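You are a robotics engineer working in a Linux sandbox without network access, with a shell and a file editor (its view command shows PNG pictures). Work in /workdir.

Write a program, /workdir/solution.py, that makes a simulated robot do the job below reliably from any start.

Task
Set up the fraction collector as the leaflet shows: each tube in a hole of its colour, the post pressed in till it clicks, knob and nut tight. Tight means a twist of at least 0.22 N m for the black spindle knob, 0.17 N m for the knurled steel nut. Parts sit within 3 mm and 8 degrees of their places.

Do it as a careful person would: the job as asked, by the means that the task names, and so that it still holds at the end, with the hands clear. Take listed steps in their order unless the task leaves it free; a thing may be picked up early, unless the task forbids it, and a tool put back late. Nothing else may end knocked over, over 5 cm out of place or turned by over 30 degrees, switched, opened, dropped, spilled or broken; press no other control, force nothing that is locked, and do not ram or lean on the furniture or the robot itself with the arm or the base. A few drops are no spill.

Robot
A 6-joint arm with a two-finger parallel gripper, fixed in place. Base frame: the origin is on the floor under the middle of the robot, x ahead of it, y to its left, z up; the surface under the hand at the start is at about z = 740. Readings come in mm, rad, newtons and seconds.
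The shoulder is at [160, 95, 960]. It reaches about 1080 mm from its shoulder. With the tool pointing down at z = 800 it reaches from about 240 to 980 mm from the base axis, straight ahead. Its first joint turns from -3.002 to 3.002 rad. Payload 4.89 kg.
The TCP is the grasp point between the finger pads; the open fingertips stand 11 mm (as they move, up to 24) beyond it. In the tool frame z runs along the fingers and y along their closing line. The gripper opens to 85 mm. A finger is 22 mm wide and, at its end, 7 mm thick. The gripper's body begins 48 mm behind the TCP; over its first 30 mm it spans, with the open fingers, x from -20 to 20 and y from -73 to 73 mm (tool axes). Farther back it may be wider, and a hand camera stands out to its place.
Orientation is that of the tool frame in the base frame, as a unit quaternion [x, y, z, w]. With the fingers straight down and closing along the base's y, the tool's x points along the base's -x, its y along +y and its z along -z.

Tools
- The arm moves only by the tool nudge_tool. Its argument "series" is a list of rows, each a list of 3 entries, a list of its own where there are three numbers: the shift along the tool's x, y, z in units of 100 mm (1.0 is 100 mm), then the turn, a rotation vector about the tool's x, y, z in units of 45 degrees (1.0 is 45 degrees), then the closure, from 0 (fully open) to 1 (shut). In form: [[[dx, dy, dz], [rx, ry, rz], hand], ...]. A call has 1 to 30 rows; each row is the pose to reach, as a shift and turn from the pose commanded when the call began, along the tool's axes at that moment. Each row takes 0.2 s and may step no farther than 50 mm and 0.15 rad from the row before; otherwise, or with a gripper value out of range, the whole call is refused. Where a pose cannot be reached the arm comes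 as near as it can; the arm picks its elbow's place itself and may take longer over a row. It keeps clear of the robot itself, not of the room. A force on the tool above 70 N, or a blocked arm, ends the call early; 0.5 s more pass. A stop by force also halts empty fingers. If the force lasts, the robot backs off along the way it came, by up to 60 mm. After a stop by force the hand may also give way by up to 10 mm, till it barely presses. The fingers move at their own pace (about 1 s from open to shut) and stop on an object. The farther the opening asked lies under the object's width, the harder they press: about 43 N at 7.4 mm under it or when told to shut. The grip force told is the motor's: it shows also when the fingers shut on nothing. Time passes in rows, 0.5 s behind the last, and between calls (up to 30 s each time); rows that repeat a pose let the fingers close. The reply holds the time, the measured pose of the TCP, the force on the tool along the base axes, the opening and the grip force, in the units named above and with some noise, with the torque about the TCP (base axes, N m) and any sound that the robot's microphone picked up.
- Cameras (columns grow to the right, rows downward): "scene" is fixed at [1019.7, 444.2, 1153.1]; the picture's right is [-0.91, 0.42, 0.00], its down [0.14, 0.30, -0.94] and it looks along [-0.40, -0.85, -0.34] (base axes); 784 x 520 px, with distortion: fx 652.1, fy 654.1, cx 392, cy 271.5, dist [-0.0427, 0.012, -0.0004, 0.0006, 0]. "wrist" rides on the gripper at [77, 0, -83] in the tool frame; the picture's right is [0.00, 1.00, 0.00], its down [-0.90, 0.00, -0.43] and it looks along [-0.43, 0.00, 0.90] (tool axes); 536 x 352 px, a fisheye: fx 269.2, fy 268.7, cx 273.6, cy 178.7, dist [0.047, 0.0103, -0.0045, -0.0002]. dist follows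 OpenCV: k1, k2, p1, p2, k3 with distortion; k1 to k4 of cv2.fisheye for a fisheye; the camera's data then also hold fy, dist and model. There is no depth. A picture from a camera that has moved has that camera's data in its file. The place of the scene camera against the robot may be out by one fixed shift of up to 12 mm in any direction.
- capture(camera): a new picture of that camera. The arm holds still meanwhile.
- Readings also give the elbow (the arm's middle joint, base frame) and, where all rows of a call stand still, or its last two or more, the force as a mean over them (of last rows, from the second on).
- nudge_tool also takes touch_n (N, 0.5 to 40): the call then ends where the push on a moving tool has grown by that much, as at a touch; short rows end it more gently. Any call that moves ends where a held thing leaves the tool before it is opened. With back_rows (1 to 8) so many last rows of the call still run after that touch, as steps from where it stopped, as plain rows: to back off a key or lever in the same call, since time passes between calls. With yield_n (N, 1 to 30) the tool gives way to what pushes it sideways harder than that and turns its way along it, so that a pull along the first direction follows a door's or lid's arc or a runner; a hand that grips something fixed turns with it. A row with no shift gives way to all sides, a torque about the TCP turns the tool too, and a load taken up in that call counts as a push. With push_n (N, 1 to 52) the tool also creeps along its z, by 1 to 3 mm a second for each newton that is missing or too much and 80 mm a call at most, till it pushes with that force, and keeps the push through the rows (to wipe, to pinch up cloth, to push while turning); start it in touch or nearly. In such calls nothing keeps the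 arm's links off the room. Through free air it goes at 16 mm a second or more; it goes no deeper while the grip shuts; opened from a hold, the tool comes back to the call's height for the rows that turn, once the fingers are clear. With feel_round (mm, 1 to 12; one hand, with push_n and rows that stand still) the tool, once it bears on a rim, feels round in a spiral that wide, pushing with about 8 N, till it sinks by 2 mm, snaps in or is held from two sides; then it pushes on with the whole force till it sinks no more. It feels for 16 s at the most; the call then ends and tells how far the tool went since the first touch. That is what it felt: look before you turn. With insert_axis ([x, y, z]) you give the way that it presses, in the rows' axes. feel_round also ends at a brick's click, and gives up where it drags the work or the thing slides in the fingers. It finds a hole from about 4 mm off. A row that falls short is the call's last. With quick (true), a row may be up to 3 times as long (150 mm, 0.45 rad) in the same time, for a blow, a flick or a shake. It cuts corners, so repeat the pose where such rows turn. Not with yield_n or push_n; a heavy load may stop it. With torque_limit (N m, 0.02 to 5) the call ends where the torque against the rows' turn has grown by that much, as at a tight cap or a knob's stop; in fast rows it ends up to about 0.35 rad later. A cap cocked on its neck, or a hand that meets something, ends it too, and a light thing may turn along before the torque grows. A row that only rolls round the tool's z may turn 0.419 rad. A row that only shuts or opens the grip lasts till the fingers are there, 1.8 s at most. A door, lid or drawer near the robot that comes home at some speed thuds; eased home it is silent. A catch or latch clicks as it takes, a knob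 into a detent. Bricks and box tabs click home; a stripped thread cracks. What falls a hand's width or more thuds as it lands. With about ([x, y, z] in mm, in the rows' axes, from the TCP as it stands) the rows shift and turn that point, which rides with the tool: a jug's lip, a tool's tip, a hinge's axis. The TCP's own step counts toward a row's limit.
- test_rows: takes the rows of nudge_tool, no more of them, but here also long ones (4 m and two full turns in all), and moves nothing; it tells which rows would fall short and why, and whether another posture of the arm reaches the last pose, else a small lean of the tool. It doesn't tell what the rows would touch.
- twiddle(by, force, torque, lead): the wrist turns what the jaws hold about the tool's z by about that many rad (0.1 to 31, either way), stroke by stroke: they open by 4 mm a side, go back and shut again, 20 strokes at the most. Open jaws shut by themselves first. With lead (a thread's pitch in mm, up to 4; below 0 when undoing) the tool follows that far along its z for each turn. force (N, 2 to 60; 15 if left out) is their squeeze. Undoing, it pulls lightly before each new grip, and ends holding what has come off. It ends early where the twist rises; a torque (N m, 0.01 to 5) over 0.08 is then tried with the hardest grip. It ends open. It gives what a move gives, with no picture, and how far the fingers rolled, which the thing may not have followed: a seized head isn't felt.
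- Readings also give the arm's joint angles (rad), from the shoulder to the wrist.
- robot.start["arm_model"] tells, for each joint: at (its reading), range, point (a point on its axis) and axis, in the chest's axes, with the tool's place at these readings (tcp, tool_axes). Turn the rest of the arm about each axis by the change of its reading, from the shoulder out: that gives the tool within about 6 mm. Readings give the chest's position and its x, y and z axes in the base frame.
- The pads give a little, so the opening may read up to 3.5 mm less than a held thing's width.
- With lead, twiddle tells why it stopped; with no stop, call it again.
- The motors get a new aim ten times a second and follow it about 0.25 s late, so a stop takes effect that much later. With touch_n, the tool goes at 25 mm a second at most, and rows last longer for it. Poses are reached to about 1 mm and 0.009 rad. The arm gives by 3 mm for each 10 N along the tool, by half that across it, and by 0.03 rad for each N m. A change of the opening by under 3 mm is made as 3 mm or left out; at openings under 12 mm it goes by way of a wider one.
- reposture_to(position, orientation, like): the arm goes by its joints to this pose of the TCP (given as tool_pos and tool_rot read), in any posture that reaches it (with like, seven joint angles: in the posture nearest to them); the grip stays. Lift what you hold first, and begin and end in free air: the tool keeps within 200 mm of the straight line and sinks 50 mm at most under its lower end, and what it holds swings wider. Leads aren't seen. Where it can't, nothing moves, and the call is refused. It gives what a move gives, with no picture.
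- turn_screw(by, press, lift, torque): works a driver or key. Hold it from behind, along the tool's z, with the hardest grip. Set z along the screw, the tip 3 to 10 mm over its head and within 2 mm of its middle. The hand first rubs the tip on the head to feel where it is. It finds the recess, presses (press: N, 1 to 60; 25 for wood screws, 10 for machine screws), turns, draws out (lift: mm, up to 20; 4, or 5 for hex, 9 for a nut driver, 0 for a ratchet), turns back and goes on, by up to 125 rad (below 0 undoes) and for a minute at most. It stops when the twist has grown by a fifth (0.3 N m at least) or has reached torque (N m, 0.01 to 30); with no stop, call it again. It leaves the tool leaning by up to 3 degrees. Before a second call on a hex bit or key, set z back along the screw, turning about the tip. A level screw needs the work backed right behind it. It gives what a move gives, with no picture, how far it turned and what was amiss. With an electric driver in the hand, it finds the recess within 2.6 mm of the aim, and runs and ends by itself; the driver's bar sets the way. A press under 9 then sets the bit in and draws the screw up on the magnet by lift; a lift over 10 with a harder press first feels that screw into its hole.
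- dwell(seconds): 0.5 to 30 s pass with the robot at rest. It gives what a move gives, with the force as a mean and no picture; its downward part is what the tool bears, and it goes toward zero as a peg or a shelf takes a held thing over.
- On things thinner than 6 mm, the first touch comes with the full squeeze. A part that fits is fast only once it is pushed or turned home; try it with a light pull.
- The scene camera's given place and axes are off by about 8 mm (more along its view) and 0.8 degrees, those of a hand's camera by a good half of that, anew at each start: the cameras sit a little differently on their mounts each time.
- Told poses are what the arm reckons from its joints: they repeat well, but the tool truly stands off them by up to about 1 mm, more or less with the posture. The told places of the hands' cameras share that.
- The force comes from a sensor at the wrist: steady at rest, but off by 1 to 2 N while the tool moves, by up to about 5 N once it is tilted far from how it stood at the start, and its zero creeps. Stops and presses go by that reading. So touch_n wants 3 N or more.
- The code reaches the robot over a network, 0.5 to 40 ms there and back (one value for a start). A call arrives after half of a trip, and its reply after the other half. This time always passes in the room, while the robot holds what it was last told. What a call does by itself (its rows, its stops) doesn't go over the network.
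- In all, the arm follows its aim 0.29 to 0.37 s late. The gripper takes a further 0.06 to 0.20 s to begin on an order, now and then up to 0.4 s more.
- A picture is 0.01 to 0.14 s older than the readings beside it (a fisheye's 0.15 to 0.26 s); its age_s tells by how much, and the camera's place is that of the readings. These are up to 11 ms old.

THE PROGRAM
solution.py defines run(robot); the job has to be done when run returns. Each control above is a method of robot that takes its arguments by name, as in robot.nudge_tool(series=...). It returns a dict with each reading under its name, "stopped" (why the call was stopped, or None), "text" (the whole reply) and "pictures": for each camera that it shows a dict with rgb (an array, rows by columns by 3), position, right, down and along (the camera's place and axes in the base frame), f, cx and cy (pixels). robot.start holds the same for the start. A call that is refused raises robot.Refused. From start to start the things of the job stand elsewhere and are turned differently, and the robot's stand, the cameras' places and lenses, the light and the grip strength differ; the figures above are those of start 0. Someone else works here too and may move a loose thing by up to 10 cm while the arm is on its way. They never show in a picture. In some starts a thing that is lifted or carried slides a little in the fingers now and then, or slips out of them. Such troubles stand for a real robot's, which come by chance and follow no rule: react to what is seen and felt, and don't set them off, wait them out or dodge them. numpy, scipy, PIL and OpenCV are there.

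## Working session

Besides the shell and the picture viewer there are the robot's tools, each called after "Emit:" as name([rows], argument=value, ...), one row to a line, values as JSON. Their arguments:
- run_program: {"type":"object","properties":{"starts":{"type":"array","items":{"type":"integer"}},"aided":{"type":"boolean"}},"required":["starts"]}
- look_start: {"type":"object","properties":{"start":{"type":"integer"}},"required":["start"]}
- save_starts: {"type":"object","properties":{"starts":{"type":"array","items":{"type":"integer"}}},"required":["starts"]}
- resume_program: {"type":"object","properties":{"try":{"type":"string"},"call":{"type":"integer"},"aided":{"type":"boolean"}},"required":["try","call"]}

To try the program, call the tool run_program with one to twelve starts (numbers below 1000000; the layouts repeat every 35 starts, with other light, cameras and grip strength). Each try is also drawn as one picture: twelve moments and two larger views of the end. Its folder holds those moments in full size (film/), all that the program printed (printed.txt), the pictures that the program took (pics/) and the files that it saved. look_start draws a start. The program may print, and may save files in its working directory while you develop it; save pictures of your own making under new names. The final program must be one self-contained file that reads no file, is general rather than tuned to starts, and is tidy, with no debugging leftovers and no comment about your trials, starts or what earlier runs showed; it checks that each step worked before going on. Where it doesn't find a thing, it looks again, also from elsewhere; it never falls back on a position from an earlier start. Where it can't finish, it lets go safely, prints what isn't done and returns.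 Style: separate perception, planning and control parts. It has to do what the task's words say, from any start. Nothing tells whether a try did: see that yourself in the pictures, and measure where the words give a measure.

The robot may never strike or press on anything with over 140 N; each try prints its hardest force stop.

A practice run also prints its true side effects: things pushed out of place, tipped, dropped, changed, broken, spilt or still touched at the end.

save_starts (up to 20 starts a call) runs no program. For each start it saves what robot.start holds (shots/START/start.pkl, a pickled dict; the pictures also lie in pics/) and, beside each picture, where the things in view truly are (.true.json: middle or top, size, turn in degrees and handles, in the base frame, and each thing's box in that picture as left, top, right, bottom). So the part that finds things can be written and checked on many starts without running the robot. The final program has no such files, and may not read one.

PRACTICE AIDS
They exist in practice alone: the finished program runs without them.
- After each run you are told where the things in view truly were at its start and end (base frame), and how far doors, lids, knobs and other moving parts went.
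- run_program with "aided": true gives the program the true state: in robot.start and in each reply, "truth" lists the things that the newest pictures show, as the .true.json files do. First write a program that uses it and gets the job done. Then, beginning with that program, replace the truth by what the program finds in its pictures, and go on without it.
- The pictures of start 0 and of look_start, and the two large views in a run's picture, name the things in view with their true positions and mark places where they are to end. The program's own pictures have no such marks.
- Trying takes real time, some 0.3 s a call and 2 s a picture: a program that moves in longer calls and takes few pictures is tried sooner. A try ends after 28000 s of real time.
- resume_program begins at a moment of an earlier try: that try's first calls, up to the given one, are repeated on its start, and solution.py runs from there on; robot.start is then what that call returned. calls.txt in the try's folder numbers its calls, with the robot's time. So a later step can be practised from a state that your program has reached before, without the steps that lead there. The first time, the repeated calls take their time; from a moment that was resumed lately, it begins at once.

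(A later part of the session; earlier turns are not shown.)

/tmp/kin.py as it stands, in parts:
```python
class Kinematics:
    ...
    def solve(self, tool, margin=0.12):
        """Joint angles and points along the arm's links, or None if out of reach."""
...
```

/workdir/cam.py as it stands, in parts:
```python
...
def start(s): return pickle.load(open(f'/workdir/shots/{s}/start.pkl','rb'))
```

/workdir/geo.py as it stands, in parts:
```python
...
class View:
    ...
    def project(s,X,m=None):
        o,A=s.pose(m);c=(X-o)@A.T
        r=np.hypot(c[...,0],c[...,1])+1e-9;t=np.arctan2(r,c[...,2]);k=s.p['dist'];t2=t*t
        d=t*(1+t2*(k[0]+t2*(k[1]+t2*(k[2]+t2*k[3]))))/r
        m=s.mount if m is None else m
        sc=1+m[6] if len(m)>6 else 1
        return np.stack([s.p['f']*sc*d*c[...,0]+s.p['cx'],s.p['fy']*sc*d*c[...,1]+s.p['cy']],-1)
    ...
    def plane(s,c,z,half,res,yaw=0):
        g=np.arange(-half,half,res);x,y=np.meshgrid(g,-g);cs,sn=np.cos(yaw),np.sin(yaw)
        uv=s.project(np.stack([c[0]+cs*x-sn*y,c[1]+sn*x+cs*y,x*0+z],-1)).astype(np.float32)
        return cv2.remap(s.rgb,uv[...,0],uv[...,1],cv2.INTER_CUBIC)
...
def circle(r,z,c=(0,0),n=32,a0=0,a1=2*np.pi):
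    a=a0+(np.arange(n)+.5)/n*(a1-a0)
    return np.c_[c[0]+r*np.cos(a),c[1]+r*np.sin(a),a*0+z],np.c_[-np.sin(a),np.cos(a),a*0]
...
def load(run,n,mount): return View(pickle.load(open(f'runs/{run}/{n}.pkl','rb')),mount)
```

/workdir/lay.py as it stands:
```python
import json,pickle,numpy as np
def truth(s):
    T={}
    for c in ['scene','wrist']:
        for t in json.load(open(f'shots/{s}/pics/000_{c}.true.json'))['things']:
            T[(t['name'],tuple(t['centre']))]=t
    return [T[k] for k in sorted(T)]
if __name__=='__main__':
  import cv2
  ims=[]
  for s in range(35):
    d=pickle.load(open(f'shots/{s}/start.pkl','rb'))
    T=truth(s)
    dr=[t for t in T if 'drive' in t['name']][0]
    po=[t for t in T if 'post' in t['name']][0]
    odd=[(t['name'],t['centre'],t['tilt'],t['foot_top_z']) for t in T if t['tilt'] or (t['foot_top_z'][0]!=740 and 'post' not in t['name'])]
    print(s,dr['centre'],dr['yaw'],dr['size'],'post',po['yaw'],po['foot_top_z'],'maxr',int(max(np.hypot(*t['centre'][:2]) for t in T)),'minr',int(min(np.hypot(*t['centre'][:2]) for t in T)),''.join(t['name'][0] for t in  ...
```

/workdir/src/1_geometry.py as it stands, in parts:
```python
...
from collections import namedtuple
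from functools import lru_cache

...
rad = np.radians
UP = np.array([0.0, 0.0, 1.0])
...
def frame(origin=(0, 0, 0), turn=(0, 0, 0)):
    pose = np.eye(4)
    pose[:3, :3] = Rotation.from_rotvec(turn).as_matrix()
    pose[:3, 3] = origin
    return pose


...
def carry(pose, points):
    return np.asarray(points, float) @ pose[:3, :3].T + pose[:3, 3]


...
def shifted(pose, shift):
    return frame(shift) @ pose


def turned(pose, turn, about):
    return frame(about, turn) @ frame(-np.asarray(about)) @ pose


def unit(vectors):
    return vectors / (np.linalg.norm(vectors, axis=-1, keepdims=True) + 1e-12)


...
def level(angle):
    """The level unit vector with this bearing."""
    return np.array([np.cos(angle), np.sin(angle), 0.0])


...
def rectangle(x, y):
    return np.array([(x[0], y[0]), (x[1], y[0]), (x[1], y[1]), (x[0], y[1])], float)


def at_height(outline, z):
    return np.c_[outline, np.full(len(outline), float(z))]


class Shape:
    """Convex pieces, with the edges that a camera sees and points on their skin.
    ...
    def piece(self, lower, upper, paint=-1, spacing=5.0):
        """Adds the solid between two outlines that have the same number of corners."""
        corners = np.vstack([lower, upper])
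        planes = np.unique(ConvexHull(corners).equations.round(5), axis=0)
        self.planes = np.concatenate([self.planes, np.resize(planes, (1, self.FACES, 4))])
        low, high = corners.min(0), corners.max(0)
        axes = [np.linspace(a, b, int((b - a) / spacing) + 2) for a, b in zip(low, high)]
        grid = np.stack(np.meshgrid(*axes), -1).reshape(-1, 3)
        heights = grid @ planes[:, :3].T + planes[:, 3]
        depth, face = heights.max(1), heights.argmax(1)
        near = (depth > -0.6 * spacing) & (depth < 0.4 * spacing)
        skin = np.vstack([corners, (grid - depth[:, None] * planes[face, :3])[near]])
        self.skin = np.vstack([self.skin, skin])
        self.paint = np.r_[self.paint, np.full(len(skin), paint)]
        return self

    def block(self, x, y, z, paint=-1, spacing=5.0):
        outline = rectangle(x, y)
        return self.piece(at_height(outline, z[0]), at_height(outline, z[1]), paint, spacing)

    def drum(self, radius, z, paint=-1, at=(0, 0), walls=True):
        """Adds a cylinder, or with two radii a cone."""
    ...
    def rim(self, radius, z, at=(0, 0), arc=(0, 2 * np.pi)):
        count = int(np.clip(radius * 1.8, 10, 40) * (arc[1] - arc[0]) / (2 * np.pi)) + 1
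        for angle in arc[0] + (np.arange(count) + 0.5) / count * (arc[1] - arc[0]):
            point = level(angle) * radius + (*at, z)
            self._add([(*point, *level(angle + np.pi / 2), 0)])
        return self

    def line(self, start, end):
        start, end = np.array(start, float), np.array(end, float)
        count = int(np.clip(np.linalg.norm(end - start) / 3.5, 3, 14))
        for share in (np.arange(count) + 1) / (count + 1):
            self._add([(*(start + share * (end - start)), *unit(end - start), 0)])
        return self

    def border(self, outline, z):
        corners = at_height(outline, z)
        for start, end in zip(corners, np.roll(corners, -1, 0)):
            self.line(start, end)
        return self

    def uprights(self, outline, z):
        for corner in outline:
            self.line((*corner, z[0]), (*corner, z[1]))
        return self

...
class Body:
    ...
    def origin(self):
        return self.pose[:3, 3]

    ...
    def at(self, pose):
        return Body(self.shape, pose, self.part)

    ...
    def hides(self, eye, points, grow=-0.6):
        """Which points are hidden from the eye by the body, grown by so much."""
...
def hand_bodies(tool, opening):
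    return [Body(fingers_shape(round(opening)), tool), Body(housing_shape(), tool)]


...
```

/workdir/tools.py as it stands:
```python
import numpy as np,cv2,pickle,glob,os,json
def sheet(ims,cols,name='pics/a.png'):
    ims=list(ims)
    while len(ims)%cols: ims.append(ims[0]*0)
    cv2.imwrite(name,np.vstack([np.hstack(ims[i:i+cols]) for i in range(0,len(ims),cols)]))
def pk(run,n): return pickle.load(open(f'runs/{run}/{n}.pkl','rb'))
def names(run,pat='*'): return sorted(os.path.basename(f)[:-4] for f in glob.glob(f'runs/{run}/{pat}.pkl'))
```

View /workdir/pics/a.png

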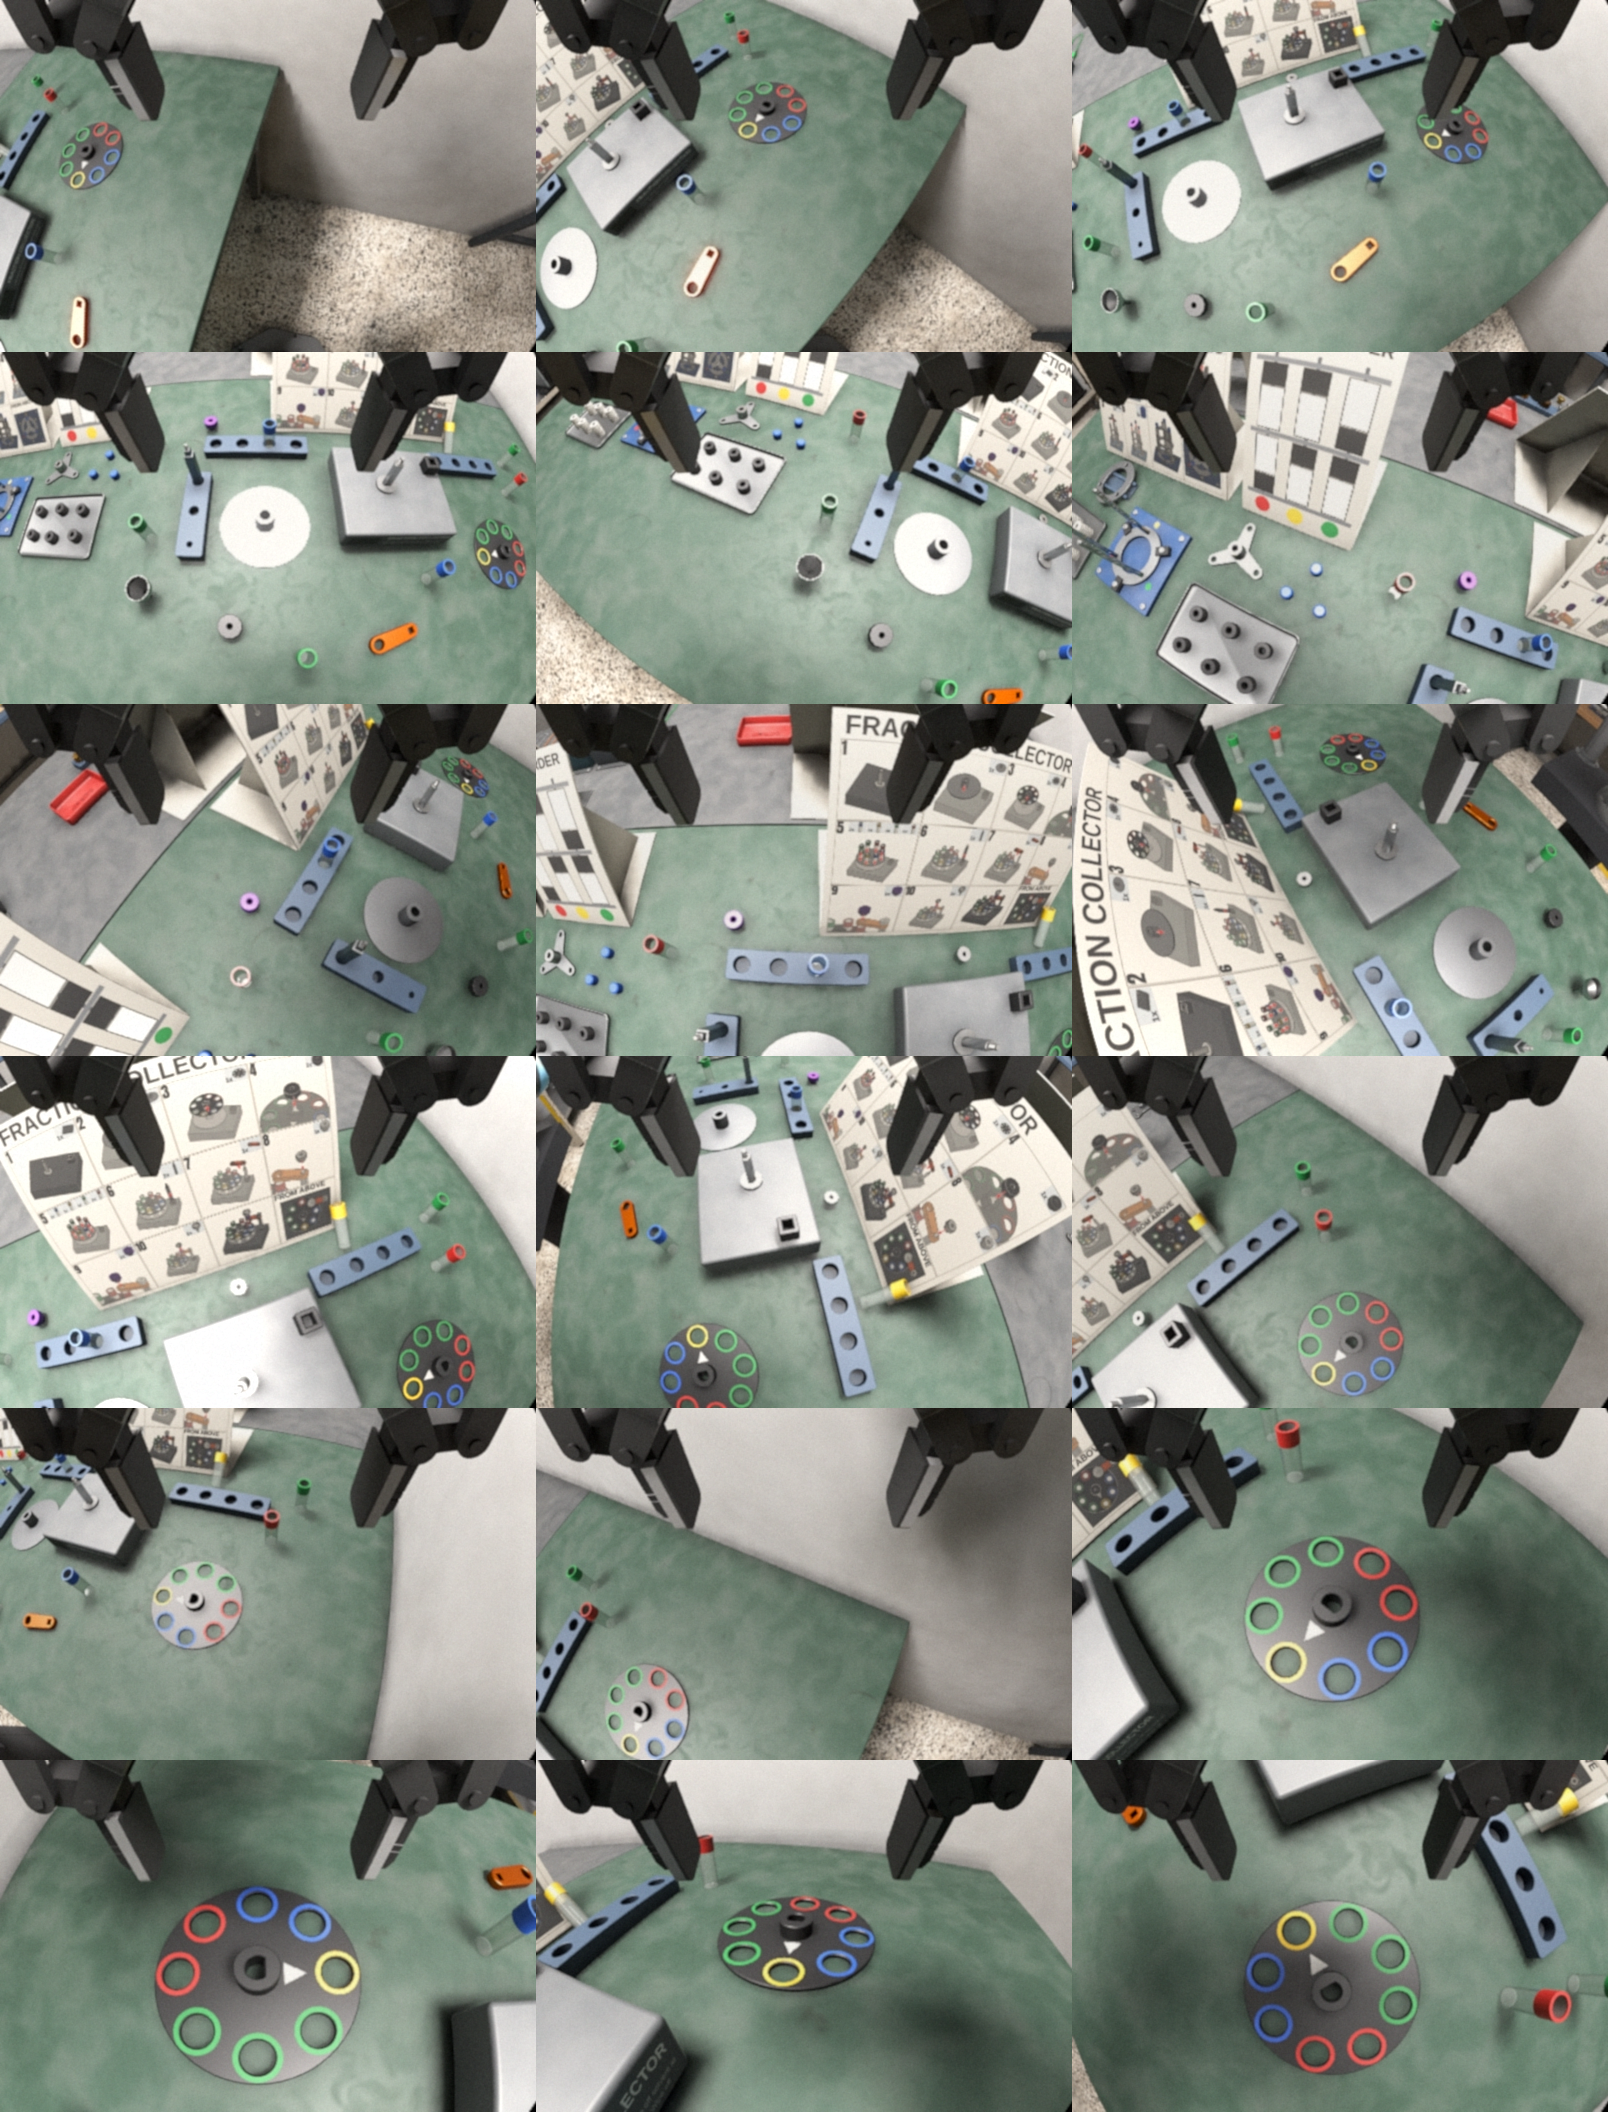

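```bash
cd /workdir; python3 -c "
import pickle,numpy as np,cv2
from lay import truth
from tools import *
from geo import View
o=[]
for s in range(35):
    d=pickle.load(open(f'shots/{s}/start.pkl','rb'));p=d['pictures']['scene']
    T=truth(s);dr=[t for t in T if 'drive' in t['name']][0]
    b=lambda c:np.degrees(np.arctan2(c[1],c[0]-60))
    h=p['position']+p['along']*(840-p['position'][2])/p['along'][2]
    o.append((int(b(h)-b(dr['centre'])),int(np.hypot(h[0]-60,h[1]))))
print(o)
ims=[]
for s,yaw in ((7,-90),(20,-45),(0,-135)):
    dr=[t for t in truth(s) if 'drive' in t['name']][0]
    for z in (740,0):
        r=f'013_start{s}';v=View(pk(r,'b8' if z else 'a0'),np.zeros(6))
        im=v.plane(dr['centre'],z,1300,5,np.radians(yaw))[:,:,::-1].copy()
        for k in range(0,521,20): cv2.line(im,(k,255),(k,265),(0,0,255),1)
        cv2.circle(im,(260,260),4,(255,0,0),-1);ims.append(im)
sheet(ims[::2]+ims[1::2],3)
"
```

```text
[(3, 683), (7, 593), (1, 618), (0, 782), (3, 741), (9, 589), (7, 479), (13, 623), (2, 688), (-5, 839), (2, 658), (-1, 605), (1, 637), (0, 648), (-5, 707), (2, 717), (4, 756), (-7, 727), (8, 722), (9, 621), (7, 682), (2, 584), (12, 556), (6, 706), (10, 616), (1, 577), (15, 567), (2, 663), (0, 607), (5, 708), (-10, 607), (9, 571), (8, 610), (5, 699), (12, 583)]
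```

View /workdir/pics/a.png

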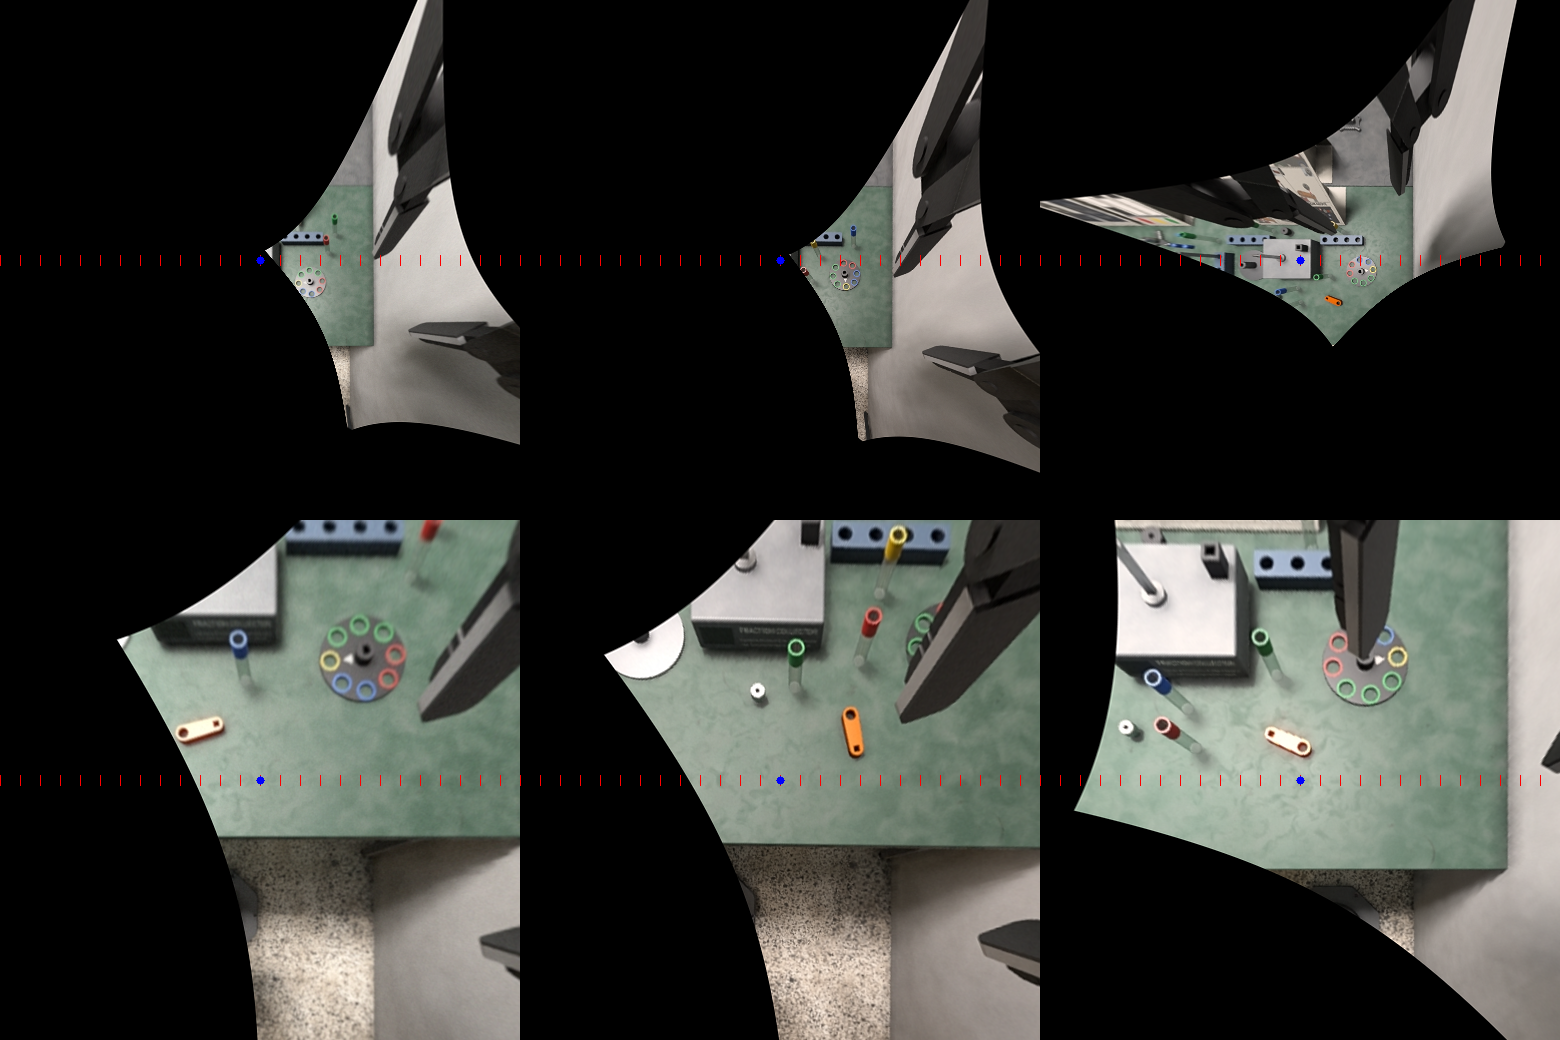

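```bash
cd /workdir
python3 -c "
import pickle,numpy as np,cv2
from lay import truth
from tools import *
from geo import View
mx=[]
for s in range(35):
    T=truth(s);dr=[t for t in T if 'drive' in t['name']][0];y=np.radians(dr['yaw'] if s not in(9,31) else -90)
    X=np.array([t['centre'][:2] for t in T])-dr['centre'][:2];x=X@[np.cos(y),np.sin(y)];yy=X@[-np.sin(y),np.cos(y)]
    mx.append((int(x.min()),int(x.max()),int(yy.min()),int(yy.max())))
print(np.min(mx,0),np.max(mx,0),sorted(m[1] for m in mx)[-8:])
N=300;ims=[]
for s in (0,7,9,16,18,20,26,31):
    r=f'013_start{s}';H=np.zeros((N,N));med=[]
    for n in names(r,'[ab]*'):
        im=cv2.GaussianBlur(pk(r,n)['rgb'].astype(np.float32),(0,0),.6)[:225]+6
        u=np.log(im[...,0]/im[...,1]).ravel();v=np.log(im[...,2]/im[...,1]).ravel()
        H+=np.histogram2d(v,u,N,[[-2,2],[-2,2]])[0]
        g=(u<-.08)&(v<-.03);med.append((np.median(u[g]),np.median(v[g])))
    print(s,np.median(med,0).round(3),np.std(med,0).round(3))
    uu,vv=np.meshgrid(np.linspace(-2,2,N),np.linspace(-2,2,N));c=np.stack([np.exp(vv),np.ones_like(uu),np.exp(uu)],-1);c/=c.max(-1,keepdims=True)
    im=(c*255*np.clip(np.log1p(H)/7+(H>0)*.15,0,1)[...,None]).astype(np.uint8);im[N//2,::4]=255;im[::4,N//2]=255
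    ims.append(im)
sheet(ims,4)
"
```

```text
[-484  235 -323  138] [-371  423 -166  275] [388, 393, 397, 406, 406, 409, 411, 423]
0 [-0.127 -0.109] [0.015 0.009]
7 [-0.127 -0.105] [0.014 0.009]
9 [-0.118 -0.116] [0.01  0.006]
16 [-0.128 -0.14 ] [0.013 0.008]
18 [-0.147 -0.095] [0.014 0.008]
20 [-0.114 -0.116] [0.012 0.008]
26 [-0.121 -0.137] [0.012 0.008]
31 [-0.241 -0.044] [0.011 0.005]
```

View /workdir/pics/a.png

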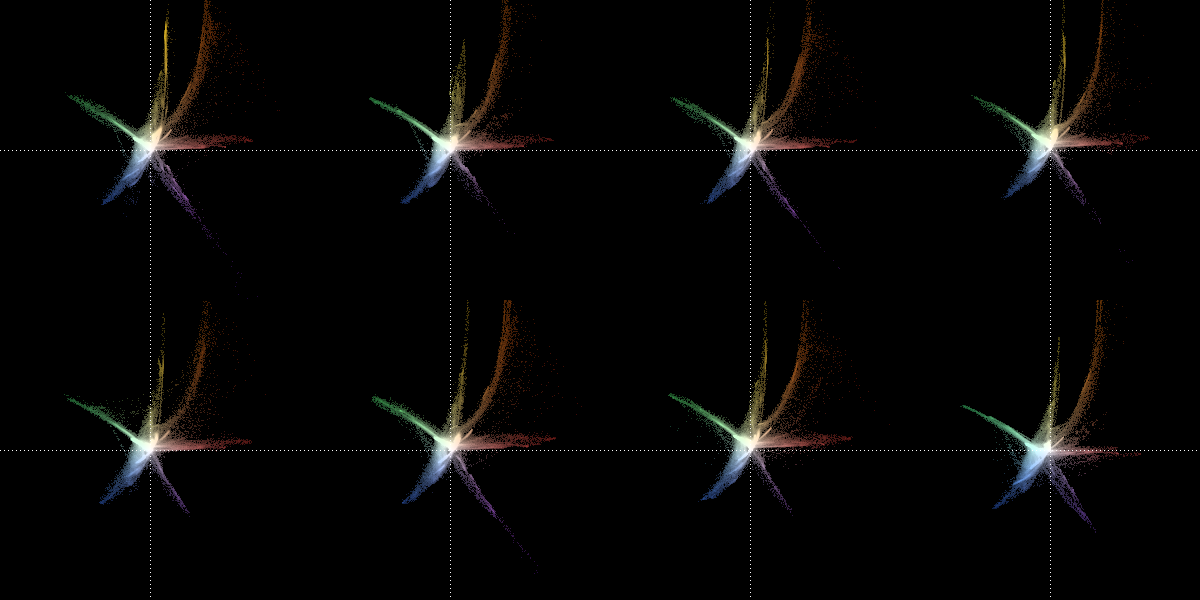

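```bash
cd /workdir; python3 -c "
import pickle,numpy as np,cv2
from lay import truth
from tools import *
from geo import View
np.set_printoptions(precision=3,suppress=True,linewidth=200)
def ch(c): c=c+3.;return np.stack([np.log(c[...,0]/c[...,1]),np.log(c[...,2]/c[...,1])],-1)
N=300;ims=[]
for s in (0,7,9,16,18,20,26,31):
    r=f'013_start{s}';H=np.zeros((N,N));g=[];d=[];tb=[]
    dr=[t for t in truth(s) if 'drive' in t['name']][0]
    for n in names(r,'[ab]*'):
        p=pk(r,n);im=cv2.GaussianBlur(p['rgb'].astype(np.float32),(0,0),1)
        g.append(np.r_[im[325:350,60:140].reshape(-1,3),im[325:350,410:480].reshape(-1,3)].mean(0))
        v=View(p,np.zeros(6));y=np.radians(dr['yaw']);X=np.array([[dr['centre'][0]+50*np.cos(y)+40*np.sin(y),dr['centre'][1]+50*np.sin(y)-40*np.cos(y),790]]);uv=v.project(X)[0].astype(int)
        if 5<uv[0]<530 and 5<uv[1]<220 and im[uv[1],uv[0]].max()<240: d.append(im[uv[1]-3:uv[1]+4,uv[0]-3:uv[0]+4].mean((0,1)))
        c=ch(im[:225]).reshape(-1,2);H+=np.histogram2d(c[:,1],c[:,0],N,[[-.6,.6],[-.6,.6]])[0]
    print(s,'grip',np.mean(g,0),ch(np.array(g)).mean(0),ch(np.array(g)).std(0),'drive',np.median(ch(np.array(d)),0))
    im=cv2.applyColorMap((np.clip(np.log1p(H)/9,0,1)*255).astype(np.uint8),cv2.COLORMAP_TURBO);im[N//2,::4]=255;im[::4,N//2]=255;im[N//2-2:N//2+3,::25]=255
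    ims.append(im)
sheet(ims,4)
"
```

```text
0 grip [44.625 42.621 40.808] [ 0.043 -0.041] [0.005 0.012] drive [ 0.016 -0.004]
7 grip [40.871 39.384 36.775] [ 0.035 -0.068] [0.009 0.02 ] drive [ 0.006 -0.004]
9 grip [39.382 36.893 34.963] [ 0.061 -0.052] [0.006 0.017] drive [ 0.03  -0.006]
16 grip [45.175 44.23  39.253] [ 0.02  -0.113] [0.015 0.02 ] drive [-0.004 -0.041]
18 grip [62.461 62.062 57.834] [ 0.006 -0.073] [0.031 0.1  ] drive [-0.012  0.006]
20 grip [45.61  42.866 40.046] [ 0.059 -0.066] [0.01  0.018] drive [ 0.025 -0.005]
26 grip [47.724 45.465 41.71 ] [ 0.046 -0.083] [0.005 0.014] drive [ 0.019 -0.03 ]
31 grip [41.784 45.249 47.368] [-0.075  0.041] [0.008 0.015] drive [-0.083  0.068]
```

View /workdir/pics/a.png

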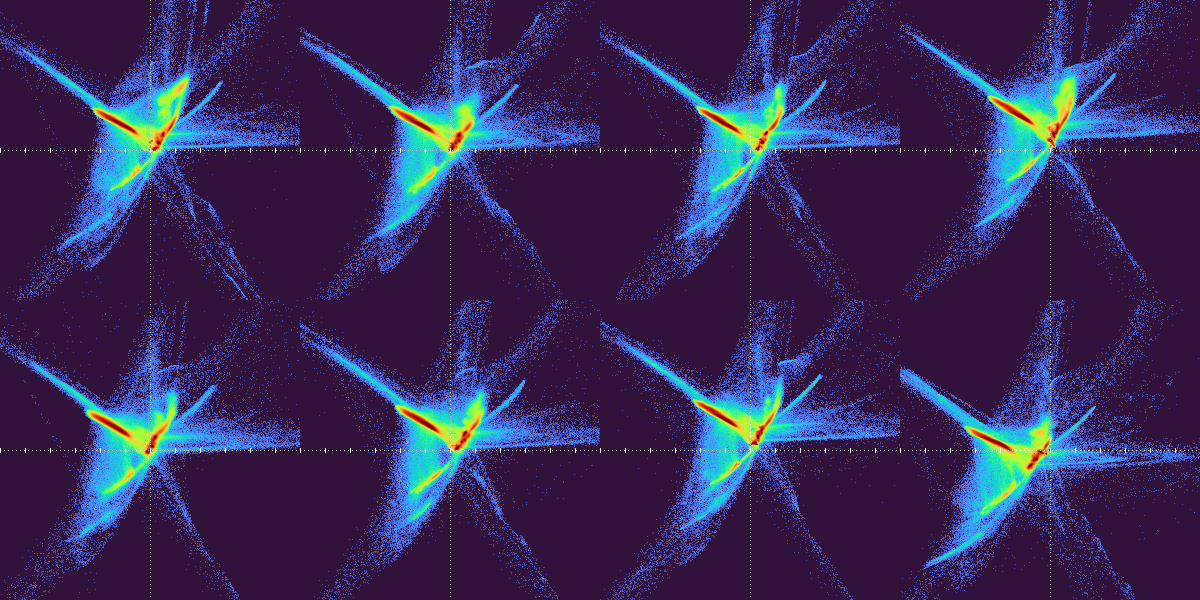

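```bash
cd /workdir; cat > src/2_parts.py <<'EOF'
# ======================================================================================
# The parts. A part's frame has its origin in the middle of its underside, z up.
# ======================================================================================

PLAIN, BARE, RED, ORANGE, YELLOW, GREEN, BLUE, PURPLE, SLATE, UNSEEN = range(10)

SOCKET = np.array([100.0, 41.0])
ARM_SPAN = 59.2
HOLE_CIRCLE = 58.0
HOLES = [(colour, level(rad(angle))[:2] * HOLE_CIRCLE) for colour, angle in (
    (YELLOW, -90), (BLUE, -45), (BLUE, 0), (RED, 45), (RED, 90),
    (GREEN, 135), (GREEN, 180), (GREEN, 225))]


def square(side, at=(0, 0)):
    return rectangle((-side / 2, side / 2), (-side / 2, side / 2)) + at


def add_square_bar(shape, side, z, paint=PLAIN, at=(0, 0), bevel=0.0):
    outline = square(side, at)
    shape.piece(at_height(outline, z[0]), at_height(outline, z[1]), paint)
    return shape.border(square(side - 2 * bevel, at), z[1]).uprights(square(side - bevel, at), z)


def drive_shape():
    """The origin is under the spindle."""
    shape = Shape().block((-84, 126), (-91.5, 84.5), (0, 48.5), PLAIN, spacing=9)
    shape.border(rectangle((-82.5, 124.5), (-90.2, 83.2)), 49)
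    shape.drum(17.6, (49, 56), PLAIN, walls=False).rim(17.4, 56)
    shape.drum(7.0, (56, 110.5), PLAIN, walls=False).rim(7.7, 110.5, arc=rad((-35, 215)))
    shape.drum(4.0, (110.5, 124), PLAIN).rim(3.0, 124)
    add_square_bar(shape, 28, (50, 74.5), at=SOCKET, bevel=0.7)
    return shape.border(square(16.3, SOCKET), 74.5)


def turntable_shape():
    shape = Shape().drum(76, (0, 4), PLAIN, walls=False).rim(76, 3.5)
    return shape.drum(15.5, (4, 36), PLAIN).rim(15.2, 36).rim(8.6, 36)


def disc_shape():
    shape = Shape().drum(76, (0, 5), walls=False).rim(76, 4.5)
    shape.drum(15.5, (5, 20), PLAIN).rim(15.2, 20).rim(8.6, 20, arc=rad((-45, 225)))
    for colour, centre in HOLES:
        shape.rim(12.5, 5.8, centre).rim(16.5, 5.8, centre)
        shape.dab(at_height(circle(14.5, centre), 5.8), colour)
    return shape


def knob_shape():
    shape = Shape().drum(10, (0, 8), walls=False)
    return shape.drum(17.5, (8, 22), PLAIN).rim(17.0, 22).rim(17.3, 8).rim(4.4, 22)


def nut_shape():
    shape = Shape().drum(7.5, (0, 8), PLAIN, walls=False)
    return shape.drum(12.3, (8, 18), PLAIN).rim(11.9, 18).rim(12.1, 8).rim(3.5, 18)


def tube_shape(colour):
    shape = Shape().drum(11, (0, 54)).rim(10.5, 0)
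    return shape.drum(12, (54, 71.6), colour).rim(12, 71.6).rim(8.9, 71.6).rim(12, 54)


def post_shape():
    shape = add_square_bar(Shape(), 14, (0, 94), bevel=0.4)
    add_square_bar(shape, 9.6, (94, 105), bevel=0.3)
    return shape.drum(3, (105, 116), PLAIN).rim(2.1, 116)


def arm_shape():
    """The origin is under the square hole, and the round hole lies toward -x."""
    far = (-ARM_SPAN, 0)
    ends = np.vstack([circle(12)[[9, 10, 11, 0, 1, 2]], circle(14, far)[3:9]])
    shape = Shape().piece(at_height(ends, 0), at_height(ends, 12), ORANGE)
    for z in (0, 12):
        shape.rim(11.4, z, arc=rad((-88, 88))).rim(13.3, z, far, arc=rad((88, 272)))
        for side in (-1, 1):
            shape.line((0, side * 11.4, z), (-ARM_SPAN, side * 13.3, z))
        shape.border(square(10.8), z).rim(9.25, z, far)
    return shape


def counter_shape():
    shape = Shape().drum(8, (0, 11), PLAIN).rim(7.5, 0)
    return shape.drum(14, (11, 25), PURPLE).rim(13.5, 25).rim(13.5, 11).rim(4.6, 25)


def cup_shape():
    shape = Shape().drum(3.8, (0, 18), PLAIN).drum(7, (18, 22), PLAIN, walls=False)
    return shape.drum((7, 19), (22, 40), PLAIN).drum(19, (40, 51), PLAIN).rim(18.6, 51)


EOF
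python3 - <<'EOF'
p='/workdir/src/1_geometry.py';s=open(p).read()
s=s.replace('''        skin = np.vstack([corners, (grid - depth[:, None] * planes[face, :3])[near]])
        self.skin = np.vstack([self.skin, skin])
        self.paint = np.r_[self.paint, np.full(len(skin), paint)]
        return self
''','''        return self.dab(np.vstack([corners, (grid - depth[:, None] * planes[face, :3])[near]]), paint)

    def dab(self, points, paint):
        self.skin = np.vstack([self.skin, points])
        self.paint = np.r_[self.paint, np.full(len(points), paint)]
        return self
''')
open(p,'w').write(s)
EOF
cat > src/3_vision.py <<'EOF'
# ======================================================================================
# Perception: pictures
# ======================================================================================

class Camera:
    """What is learnt about the wrist camera: how it sits on its mount, and its colour cast."""

    def __init__(self):
        self.mount = np.zeros(6)
        self.cast = np.zeros(2)


class View:
    """A picture of the wrist camera, with the hand as it stood."""

    def __init__(self, picture, tool, opening, camera):
        self.picture, self.tool, self.camera = picture, tool, camera
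        self.fingers = hand_bodies(tool, opening)[0]
        self.image = cv2.GaussianBlur(picture["rgb"].astype(np.float32), (0, 0), 0.6)
        self.size = np.array(self.image.shape[1::-1])
        self.told_axes = Rotation.from_matrix([picture[k] for k in ("right", "down", "along")])
        self.focal = np.array([picture["f"], picture["fy"]])
        self.centre = np.array([picture["cx"], picture["cy"]])
        self._flows, self._placed = {}, (None, None)

    @property
    def eye(self):
        return self._placement()[0]

    @property
    def axes(self):
        return self._placement()[1]

    def _placement(self):
        mount = self.camera.mount
        if self._placed[0] is not mount:
            eye = self.picture["position"] + mount[:3] @ self.told_axes.as_matrix()
            self._placed = mount, (eye, (Rotation.from_rotvec(mount[3:]) * self.told_axes).as_matrix())
        return self._placed[1]

    def project(self, points):
        local = (points - self.eye) @ self.axes.T
        aside = np.hypot(local[..., 0], local[..., 1]) + 1e-9
        angle = np.minimum(np.arctan2(aside, local[..., 2]), 1.5)
        bent = angle * np.polyval([*self.picture["dist"][::-1], 1], angle * angle)
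        return local[..., :2] * (bent / aside)[..., None] * self.focal + self.centre

    def rays(self, pixels):
        lens = np.array([[self.focal[0], 0, self.centre[0]], [0, self.focal[1], self.centre[1]], [0, 0, 1]])
        flat = cv2.fisheye.undistortPoints(np.array(pixels, float).reshape(-1, 1, 2), lens,
                                           np.array(self.picture["dist"], float))
        return unit(np.c_[flat[:, 0], np.ones(len(flat))] @ self.axes)

    def inside(self, pixels, margin=4):
        return np.all((pixels > margin) & (pixels < self.size - 1 - margin), axis=-1)

    @cached_property
    def hand_mask(self):
        columns, rows = np.meshgrid(*(np.arange(1.5, n, 4) for n in self.size))
        ends = self.eye + 400 * self.rays(np.c_[columns.ravel(), rows.ravel()])
        mask = self.fingers.hides(self.eye, ends, 0).reshape(rows.shape).astype(np.uint8)
        return cv2.resize(mask, self.size, interpolation=cv2.INTER_NEAREST) > 0

    @property
    def chroma(self):
        logs = np.log(cv2.GaussianBlur(self.image, (0, 0), 0.6) + 4)
        return logs[..., [0, 2]] - logs[..., 1:2]

    def hand_colour(self):
        """The chroma of the dark grey fingers."""
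        dark = self.hand_mask & (self.image.max(2) < np.percentile(self.image.max(2)[self.hand_mask], 40))
        return np.median(self.chroma[dark], axis=0)

    @cached_property
    def colours(self):
        """The colour class of each pixel."""
        red, blue = np.moveaxis(self.chroma - self.camera.cast, 2, 0)
        hue, strength = np.degrees(np.arctan2(blue, red)) % 360, np.hypot(red, blue)
        colours = np.full(hue.shape, PLAIN, np.uint8)
        for colour, middle, width, least in (
                (BARE, 215, 32, 0.06), (GREEN, 215, 25, 0.37), (SLATE, 135, 35, 0.12),
                (BLUE, 130, 25, 0.42), (PURPLE, 58, 28, 0.15), (RED, 0, 20, 0.25),
                (ORANGE, 309, 27, 0.33), (YELLOW, 269, 14, 0.3)):
            colours[(np.abs((hue - middle + 180) % 360 - 180) < width) & (strength > least)] = colour
        colours[self.hand_mask] = UNSEEN
        return colours

    def colours_at(self, points):
        pixels = self.project(points)
        column, row = np.moveaxis(np.clip(pixels + 0.5, 0, self.size - 1).astype(int), -1, 0)
        return np.where(self.inside(pixels, 1), self.colours[row, column], UNSEEN)

    def flow(self, blur):
        """Edge directions as doubled angles, with a length of about 1 on a clear edge."""
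        if blur not in self._flows:
            logs = np.log(self.image + 25)
            dx, dy = (cv2.Sobel(logs, cv2.CV_32F, *order) / 8 for order in ((1, 0), (0, 1)))
            energy = (dx * dx + dy * dy).sum(2)
            flow = np.dstack([(dx * dx - dy * dy).sum(2), 2 * (dx * dy).sum(2)])
            flow /= (cv2.GaussianBlur(energy, (0, 0), 1.2) + 0.003)[..., None]
            self._flows[blur] = cv2.GaussianBlur(flow, (0, 0), blur) * np.hypot(1, blur / 1.3) * 0.7
        return self._flows[blur]

    def sample(self, field, pixels):
        return cv2.remap(field, pixels.astype(np.float32), None, cv2.INTER_LINEAR)

    def visible(self, body, points, others):
        seen = self.inside(self.project(points))
        for other, grow in [(body, -0.6), (self.fingers, 1.0)] + [(other, 0.5) for other in others]:
            if seen.any():
                seen[seen] = ~other.hides(self.eye, points[seen], grow)
        return seen

    def outline(self, body, others):
        """The body's edge points that can be seen, with their normals in the picture."""
        edges = body.shape.edges
        points, tangents = carry(body.pose, edges[:, :3]), edges[:, 3:6] @ body.pose[:3, :3].T
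        sideways = np.cross(tangents, unit(self.eye - points))
        points = points + edges[:, 6:] * unit(sideways)
        seen = self.visible(body, points, others) & (np.linalg.norm(sideways, axis=1) > 0.2)
        points, tangents = points[seen], tangents[seen]
        along = unit(self.project(points + 0.1 * tangents) - self.project(points))
        return points, along[:, ::-1] * (1, -1)

    def nearest_edges(self, pixels, normals, reach):
        """How far along its normal each point lies from an edge, and how clear that edge is."""
        steps = np.arange(-reach - 1, reach + 1.01, 0.25)
        line = pixels[:, None] + steps[None, :, None] * normals[:, None]
        profile = np.log(self.sample(self.image, line) + 25)
        slope, steps = np.linalg.norm(profile[:, 4:] - profile[:, :-4], axis=2), steps[3:-3]
        before, middle, after = slope[:, :-2], slope[:, 1:-1], slope[:, 2:]
        merit = middle * ((middle >= before) & (middle > after)) * np.exp(-0.5 * (steps / reach) ** 2)
        best = np.arange(len(pixels)), merit.argmax(1)
        bend = np.minimum(before[best] - 2 * middle[best] + after[best], -1e-6)
        offsets = steps[best[1]] + np.clip(0.125 * (before[best] - after[best]) / bend, -0.25, 0.25)
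        return offsets, np.clip((merit[best] - 0.04) / 0.12, 0, 1)


# ======================================================================================
# Perception: fitting a body to pictures
# ======================================================================================

def nearby(body, bodies, span=330):
    return [other for other in bodies if other is not body
            and np.linalg.norm(other.middle - body.middle) < span + other.radius]


def agreement(body, views, others, shifts=np.zeros((1, 3)), blur=0.5):
    """How well edges and colours agree with the body at each shift, about 1 at best."""
    edge_sum, colour_sum, edge_count, colour_count = 0, 0, 0, 0
    shape = body.shape
    painted = np.flatnonzero(shape.paint >= 0)
    painted = painted[::len(painted) // 100 + 1]
    skin = carry(body.pose, shape.skin[painted])
    for view in views:
        points, normals = view.outline(body, others)
        if len(points) < 5:
            continue
        weight = 1 / np.linalg.norm(view.eye - body.middle) ** 2 * 300 ** 2
        flow = view.sample(view.flow(blur), view.project(points + shifts[:, None]))
        doubled = np.c_[normals[:, 0] ** 2 - normals[:, 1] ** 2, 2 * normals[:, 0] * normals[:, 1]]
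        edge_sum += weight * np.minimum((flow * doubled).sum(2), 1).sum(1)
        edge_count += weight * len(points)
        seen = view.visible(body, skin, others)
        found = view.colours_at(skin[seen] + shifts[:, None])
        colour_sum += weight * (found == shape.paint[painted][seen]).sum(1)
        colour_count += weight * seen.sum()
    edges = edge_sum / (edge_count + 0.05 * len(shape.edges)) + np.zeros(len(shifts))
    return edges, colour_sum / (colour_count + 1e-6) + np.zeros(len(shifts))


def merit(body, views, others, shifts=np.zeros((1, 3)), blur=0.5):
    edges, colours = agreement(body, views, others, shifts, blur)
    return 0.7 * edges + 0.3 * colours


def scan(body, poses, views, others, span, step):
    """The best of the poses, each shifted over a level grid."""
    ticks = np.arange(-round(span / step), round(span / step) + 1) * step
    shifts = np.stack(np.meshgrid(ticks, ticks, [0.0]), -1).reshape(-1, 3)
    distance = min(np.linalg.norm(view.eye - body.middle) for view in views)
    blur = 1.0 if step * 270 / distance < 2.6 else 2.0
    found = []
    for pose in poses:
        merits = merit(body.at(pose), views, others, shifts, blur)
        found.append((merits.max(), shifted(pose, shifts[merits.argmax()])))
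    return [pose for _, pose in sorted(found, key=lambda item: -item[0])]


def edge_equations(body, view, others, reach):
    """For each edge point: its place, its pixel error, that error's gradient, and a weight."""
    points, normals = view.outline(body, others)
    if len(points) == 0:
        return points, np.zeros(0), points, np.zeros(0)
    pixels = view.project(points)
    errors, weights = view.nearest_edges(pixels, normals, reach)
    moved = view.project(points[:, None] + 0.1 * np.eye(3)) - pixels[:, None]
    return points, errors, (moved * normals[:, None]).sum(2) / 0.1, weights


def robust_solve(matrix, errors, weights, prior, spread, reach):
    """Least squares that discounts outliers, for a step with the given prior and spread."""
    scale = max(0.3, reach / 4)
    step = np.zeros(matrix.shape[1])
    for round_ in range(6):
        soft = scale * (3 if round_ < 2 else 1)
        share = weights / (1 + ((errors - matrix @ step) / soft) ** 2)
        normal = (matrix.T * share) @ matrix + np.diag(1 / spread ** 2)
        step = np.linalg.solve(normal, (matrix.T * share) @ errors + prior / spread ** 2)
    return step


def refine(body, views, others, spread, axes=np.eye(3), reaches=(3, 2.5, 2, 1.5, 1.5), about=None):
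    """The body moved onto its edges. The spread tells how far it may shift along the axes
    and turn about them."""
    total = np.zeros(6)
    about = body.middle if about is None else about
    for reach in reaches:
        rows = [edge_equations(body, view, others, reach) for view in views]
        points, errors, slopes, weights = (np.concatenate(column) for column in zip(*rows))
        matrix = np.c_[slopes @ axes, np.cross(points - about, slopes) @ axes]
        step = robust_solve(matrix, errors, weights, -total, np.array(spread, float), reach)
        total += step
        body = body.at(shifted(turned(body.pose, axes @ step[3:], about), axes @ step[:3]))
        about = about + axes @ step[:3]
    return body


def calibrate(camera, body, views, others, reaches):
    """Fits the camera's mount together with the place of a level body. Returns the body."""
    spread = np.array([50, 50, 1.0, 0.5, 8, 8, 8, 0.012, 0.012, 0.012])
    height = body.origin[2]
    for reach in reaches:
        rows = []
        for view in views:
            points, errors, slopes, weights = edge_equations(body, view, others, reach)
            rows.append((np.c_[slopes, np.cross(points - body.origin, slopes)[:, 2], -slopes @ view.axes.T,
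                               np.cross(points - view.eye, slopes) @ view.axes.T], errors, weights))
        prior = np.r_[0, 0, height - body.origin[2], 0, -camera.mount]
        step = robust_solve(*(np.concatenate(column) for column in zip(*rows)), prior, spread, reach)
        body = body.at(shifted(turned(body.pose, step[3] * UP, body.origin), step[:3]))
        camera.mount = camera.mount + step[4:]
    return body


EOF
sed -i 's/from functools import lru_cache/from functools import cached_property, lru_cache/' src/1_geometry.py
cat > dv.py <<'EOF'
import glob,time,sys,pickle,os,re
_src=''.join(open(f).read() for f in sorted(glob.glob('/workdir/src/[0-9]*.py')))
open('/tmp/sol_dev.py','w').write(_src);sys.path.insert(0,'/tmp')
from sol_dev import *
from tools import *
from lay import truth
np.set_printoptions(precision=3,suppress=True,linewidth=200)
def mkview(p,cam):
    T=p.get('tool')
    if T is None:
        A=np.array([p['right'],p['down'],p['along']]);R=A.T@np.array([[0,1,0],[-0.9024,0,-0.431],[-0.431,0,0.9024]])
        T=frame(p['position']-R@[77.5,0,-83],Rotation.from_matrix(R).as_rotvec())
    return View(p,T,p.get('w',85),cam)
def crop(v,bodies,others=(),size=300,half=None,at=None,dots=True):
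    uv=v.project(bodies[0].skin if at is None else np.array([at]));c=(uv.min(0)+uv.max(0))/2;h=half or (uv.max(0)-uv.min(0)).max()/2*1.15+6;s=size/2/h
    M=np.array([[-s,0,size/2+s*c[0]],[0,-s,size/2+s*c[1]]])
    im=cv2.warpAffine(v.picture['rgb'][:,:,::-1],M,(size,size),flags=cv2.INTER_CUBIC)
    for b in bodies if dots else []:
        P,_=v.outline(b,[o for o in list(others)+list(bodies) if o is not b])
        for q in v.project(P)@M[:,:2].T+M[:,2]: cv2.circle(im,(int(q[0]*8),int(q[1]*8)),7,(255,0,255) if len(b.shape.paint) and b.shape.paint.max() in(RED,ORANGE) else (0,0,255),-1,cv2.LINE_AA,3)
    return im
PAL=np.array([(128,128,128),(200,230,200),(0,0,255),(0,128,255),(0,255,255),(0,160,0),(255,0,0),(255,0,170),(200,150,110),(0,0,0)],np.uint8)
EOF
cat > t1.py <<'EOF'
from dv import *
cam=Camera();cam.mount=np.load('mount0.npy')[:6]
V=[mkview(pk('013_start0',n),cam) for n in names('013_start0','[ab]*')]
hc=np.array([v.hand_colour() for v in V]);print(hc.mean(0),hc.std(0));cam.cast=np.median(hc,0)-(0.03,-0.05)
ims=[]
for v in (V[2],V[3],V[7],V[9]): ims+= [v.picture['rgb'][::-1,::-1,::-1],PAL[v.colours][::-1,::-1]]
sheet(ims,2)
for s in (7,9,16,18,20,26,31):
    r=f'013_start{s}';hc=np.array([mkview(pk(r,n),Camera()).hand_colour() for n in names(r,'a*')]);print(s,hc.mean(0),hc.std(0))
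EOF
time python3 t1.py
```

```text
[ 0.043 -0.071] [0.011 0.023]
7 [ 0.034 -0.078] [0.012 0.022]
9 [ 0.071 -0.075] [0.004 0.005]
16 [ 0.035 -0.123] [0.002 0.01 ]
18 [ 0.013 -0.044] [0.005 0.011]
20 [ 0.077 -0.102] [0.01  0.022]
26 [ 0.051 -0.111] [0.005 0.007]
31 [-0.081  0.02 ] [0.015 0.018]
real	0m3.112s
user	0m5.328s
sys	0m0.271s
```

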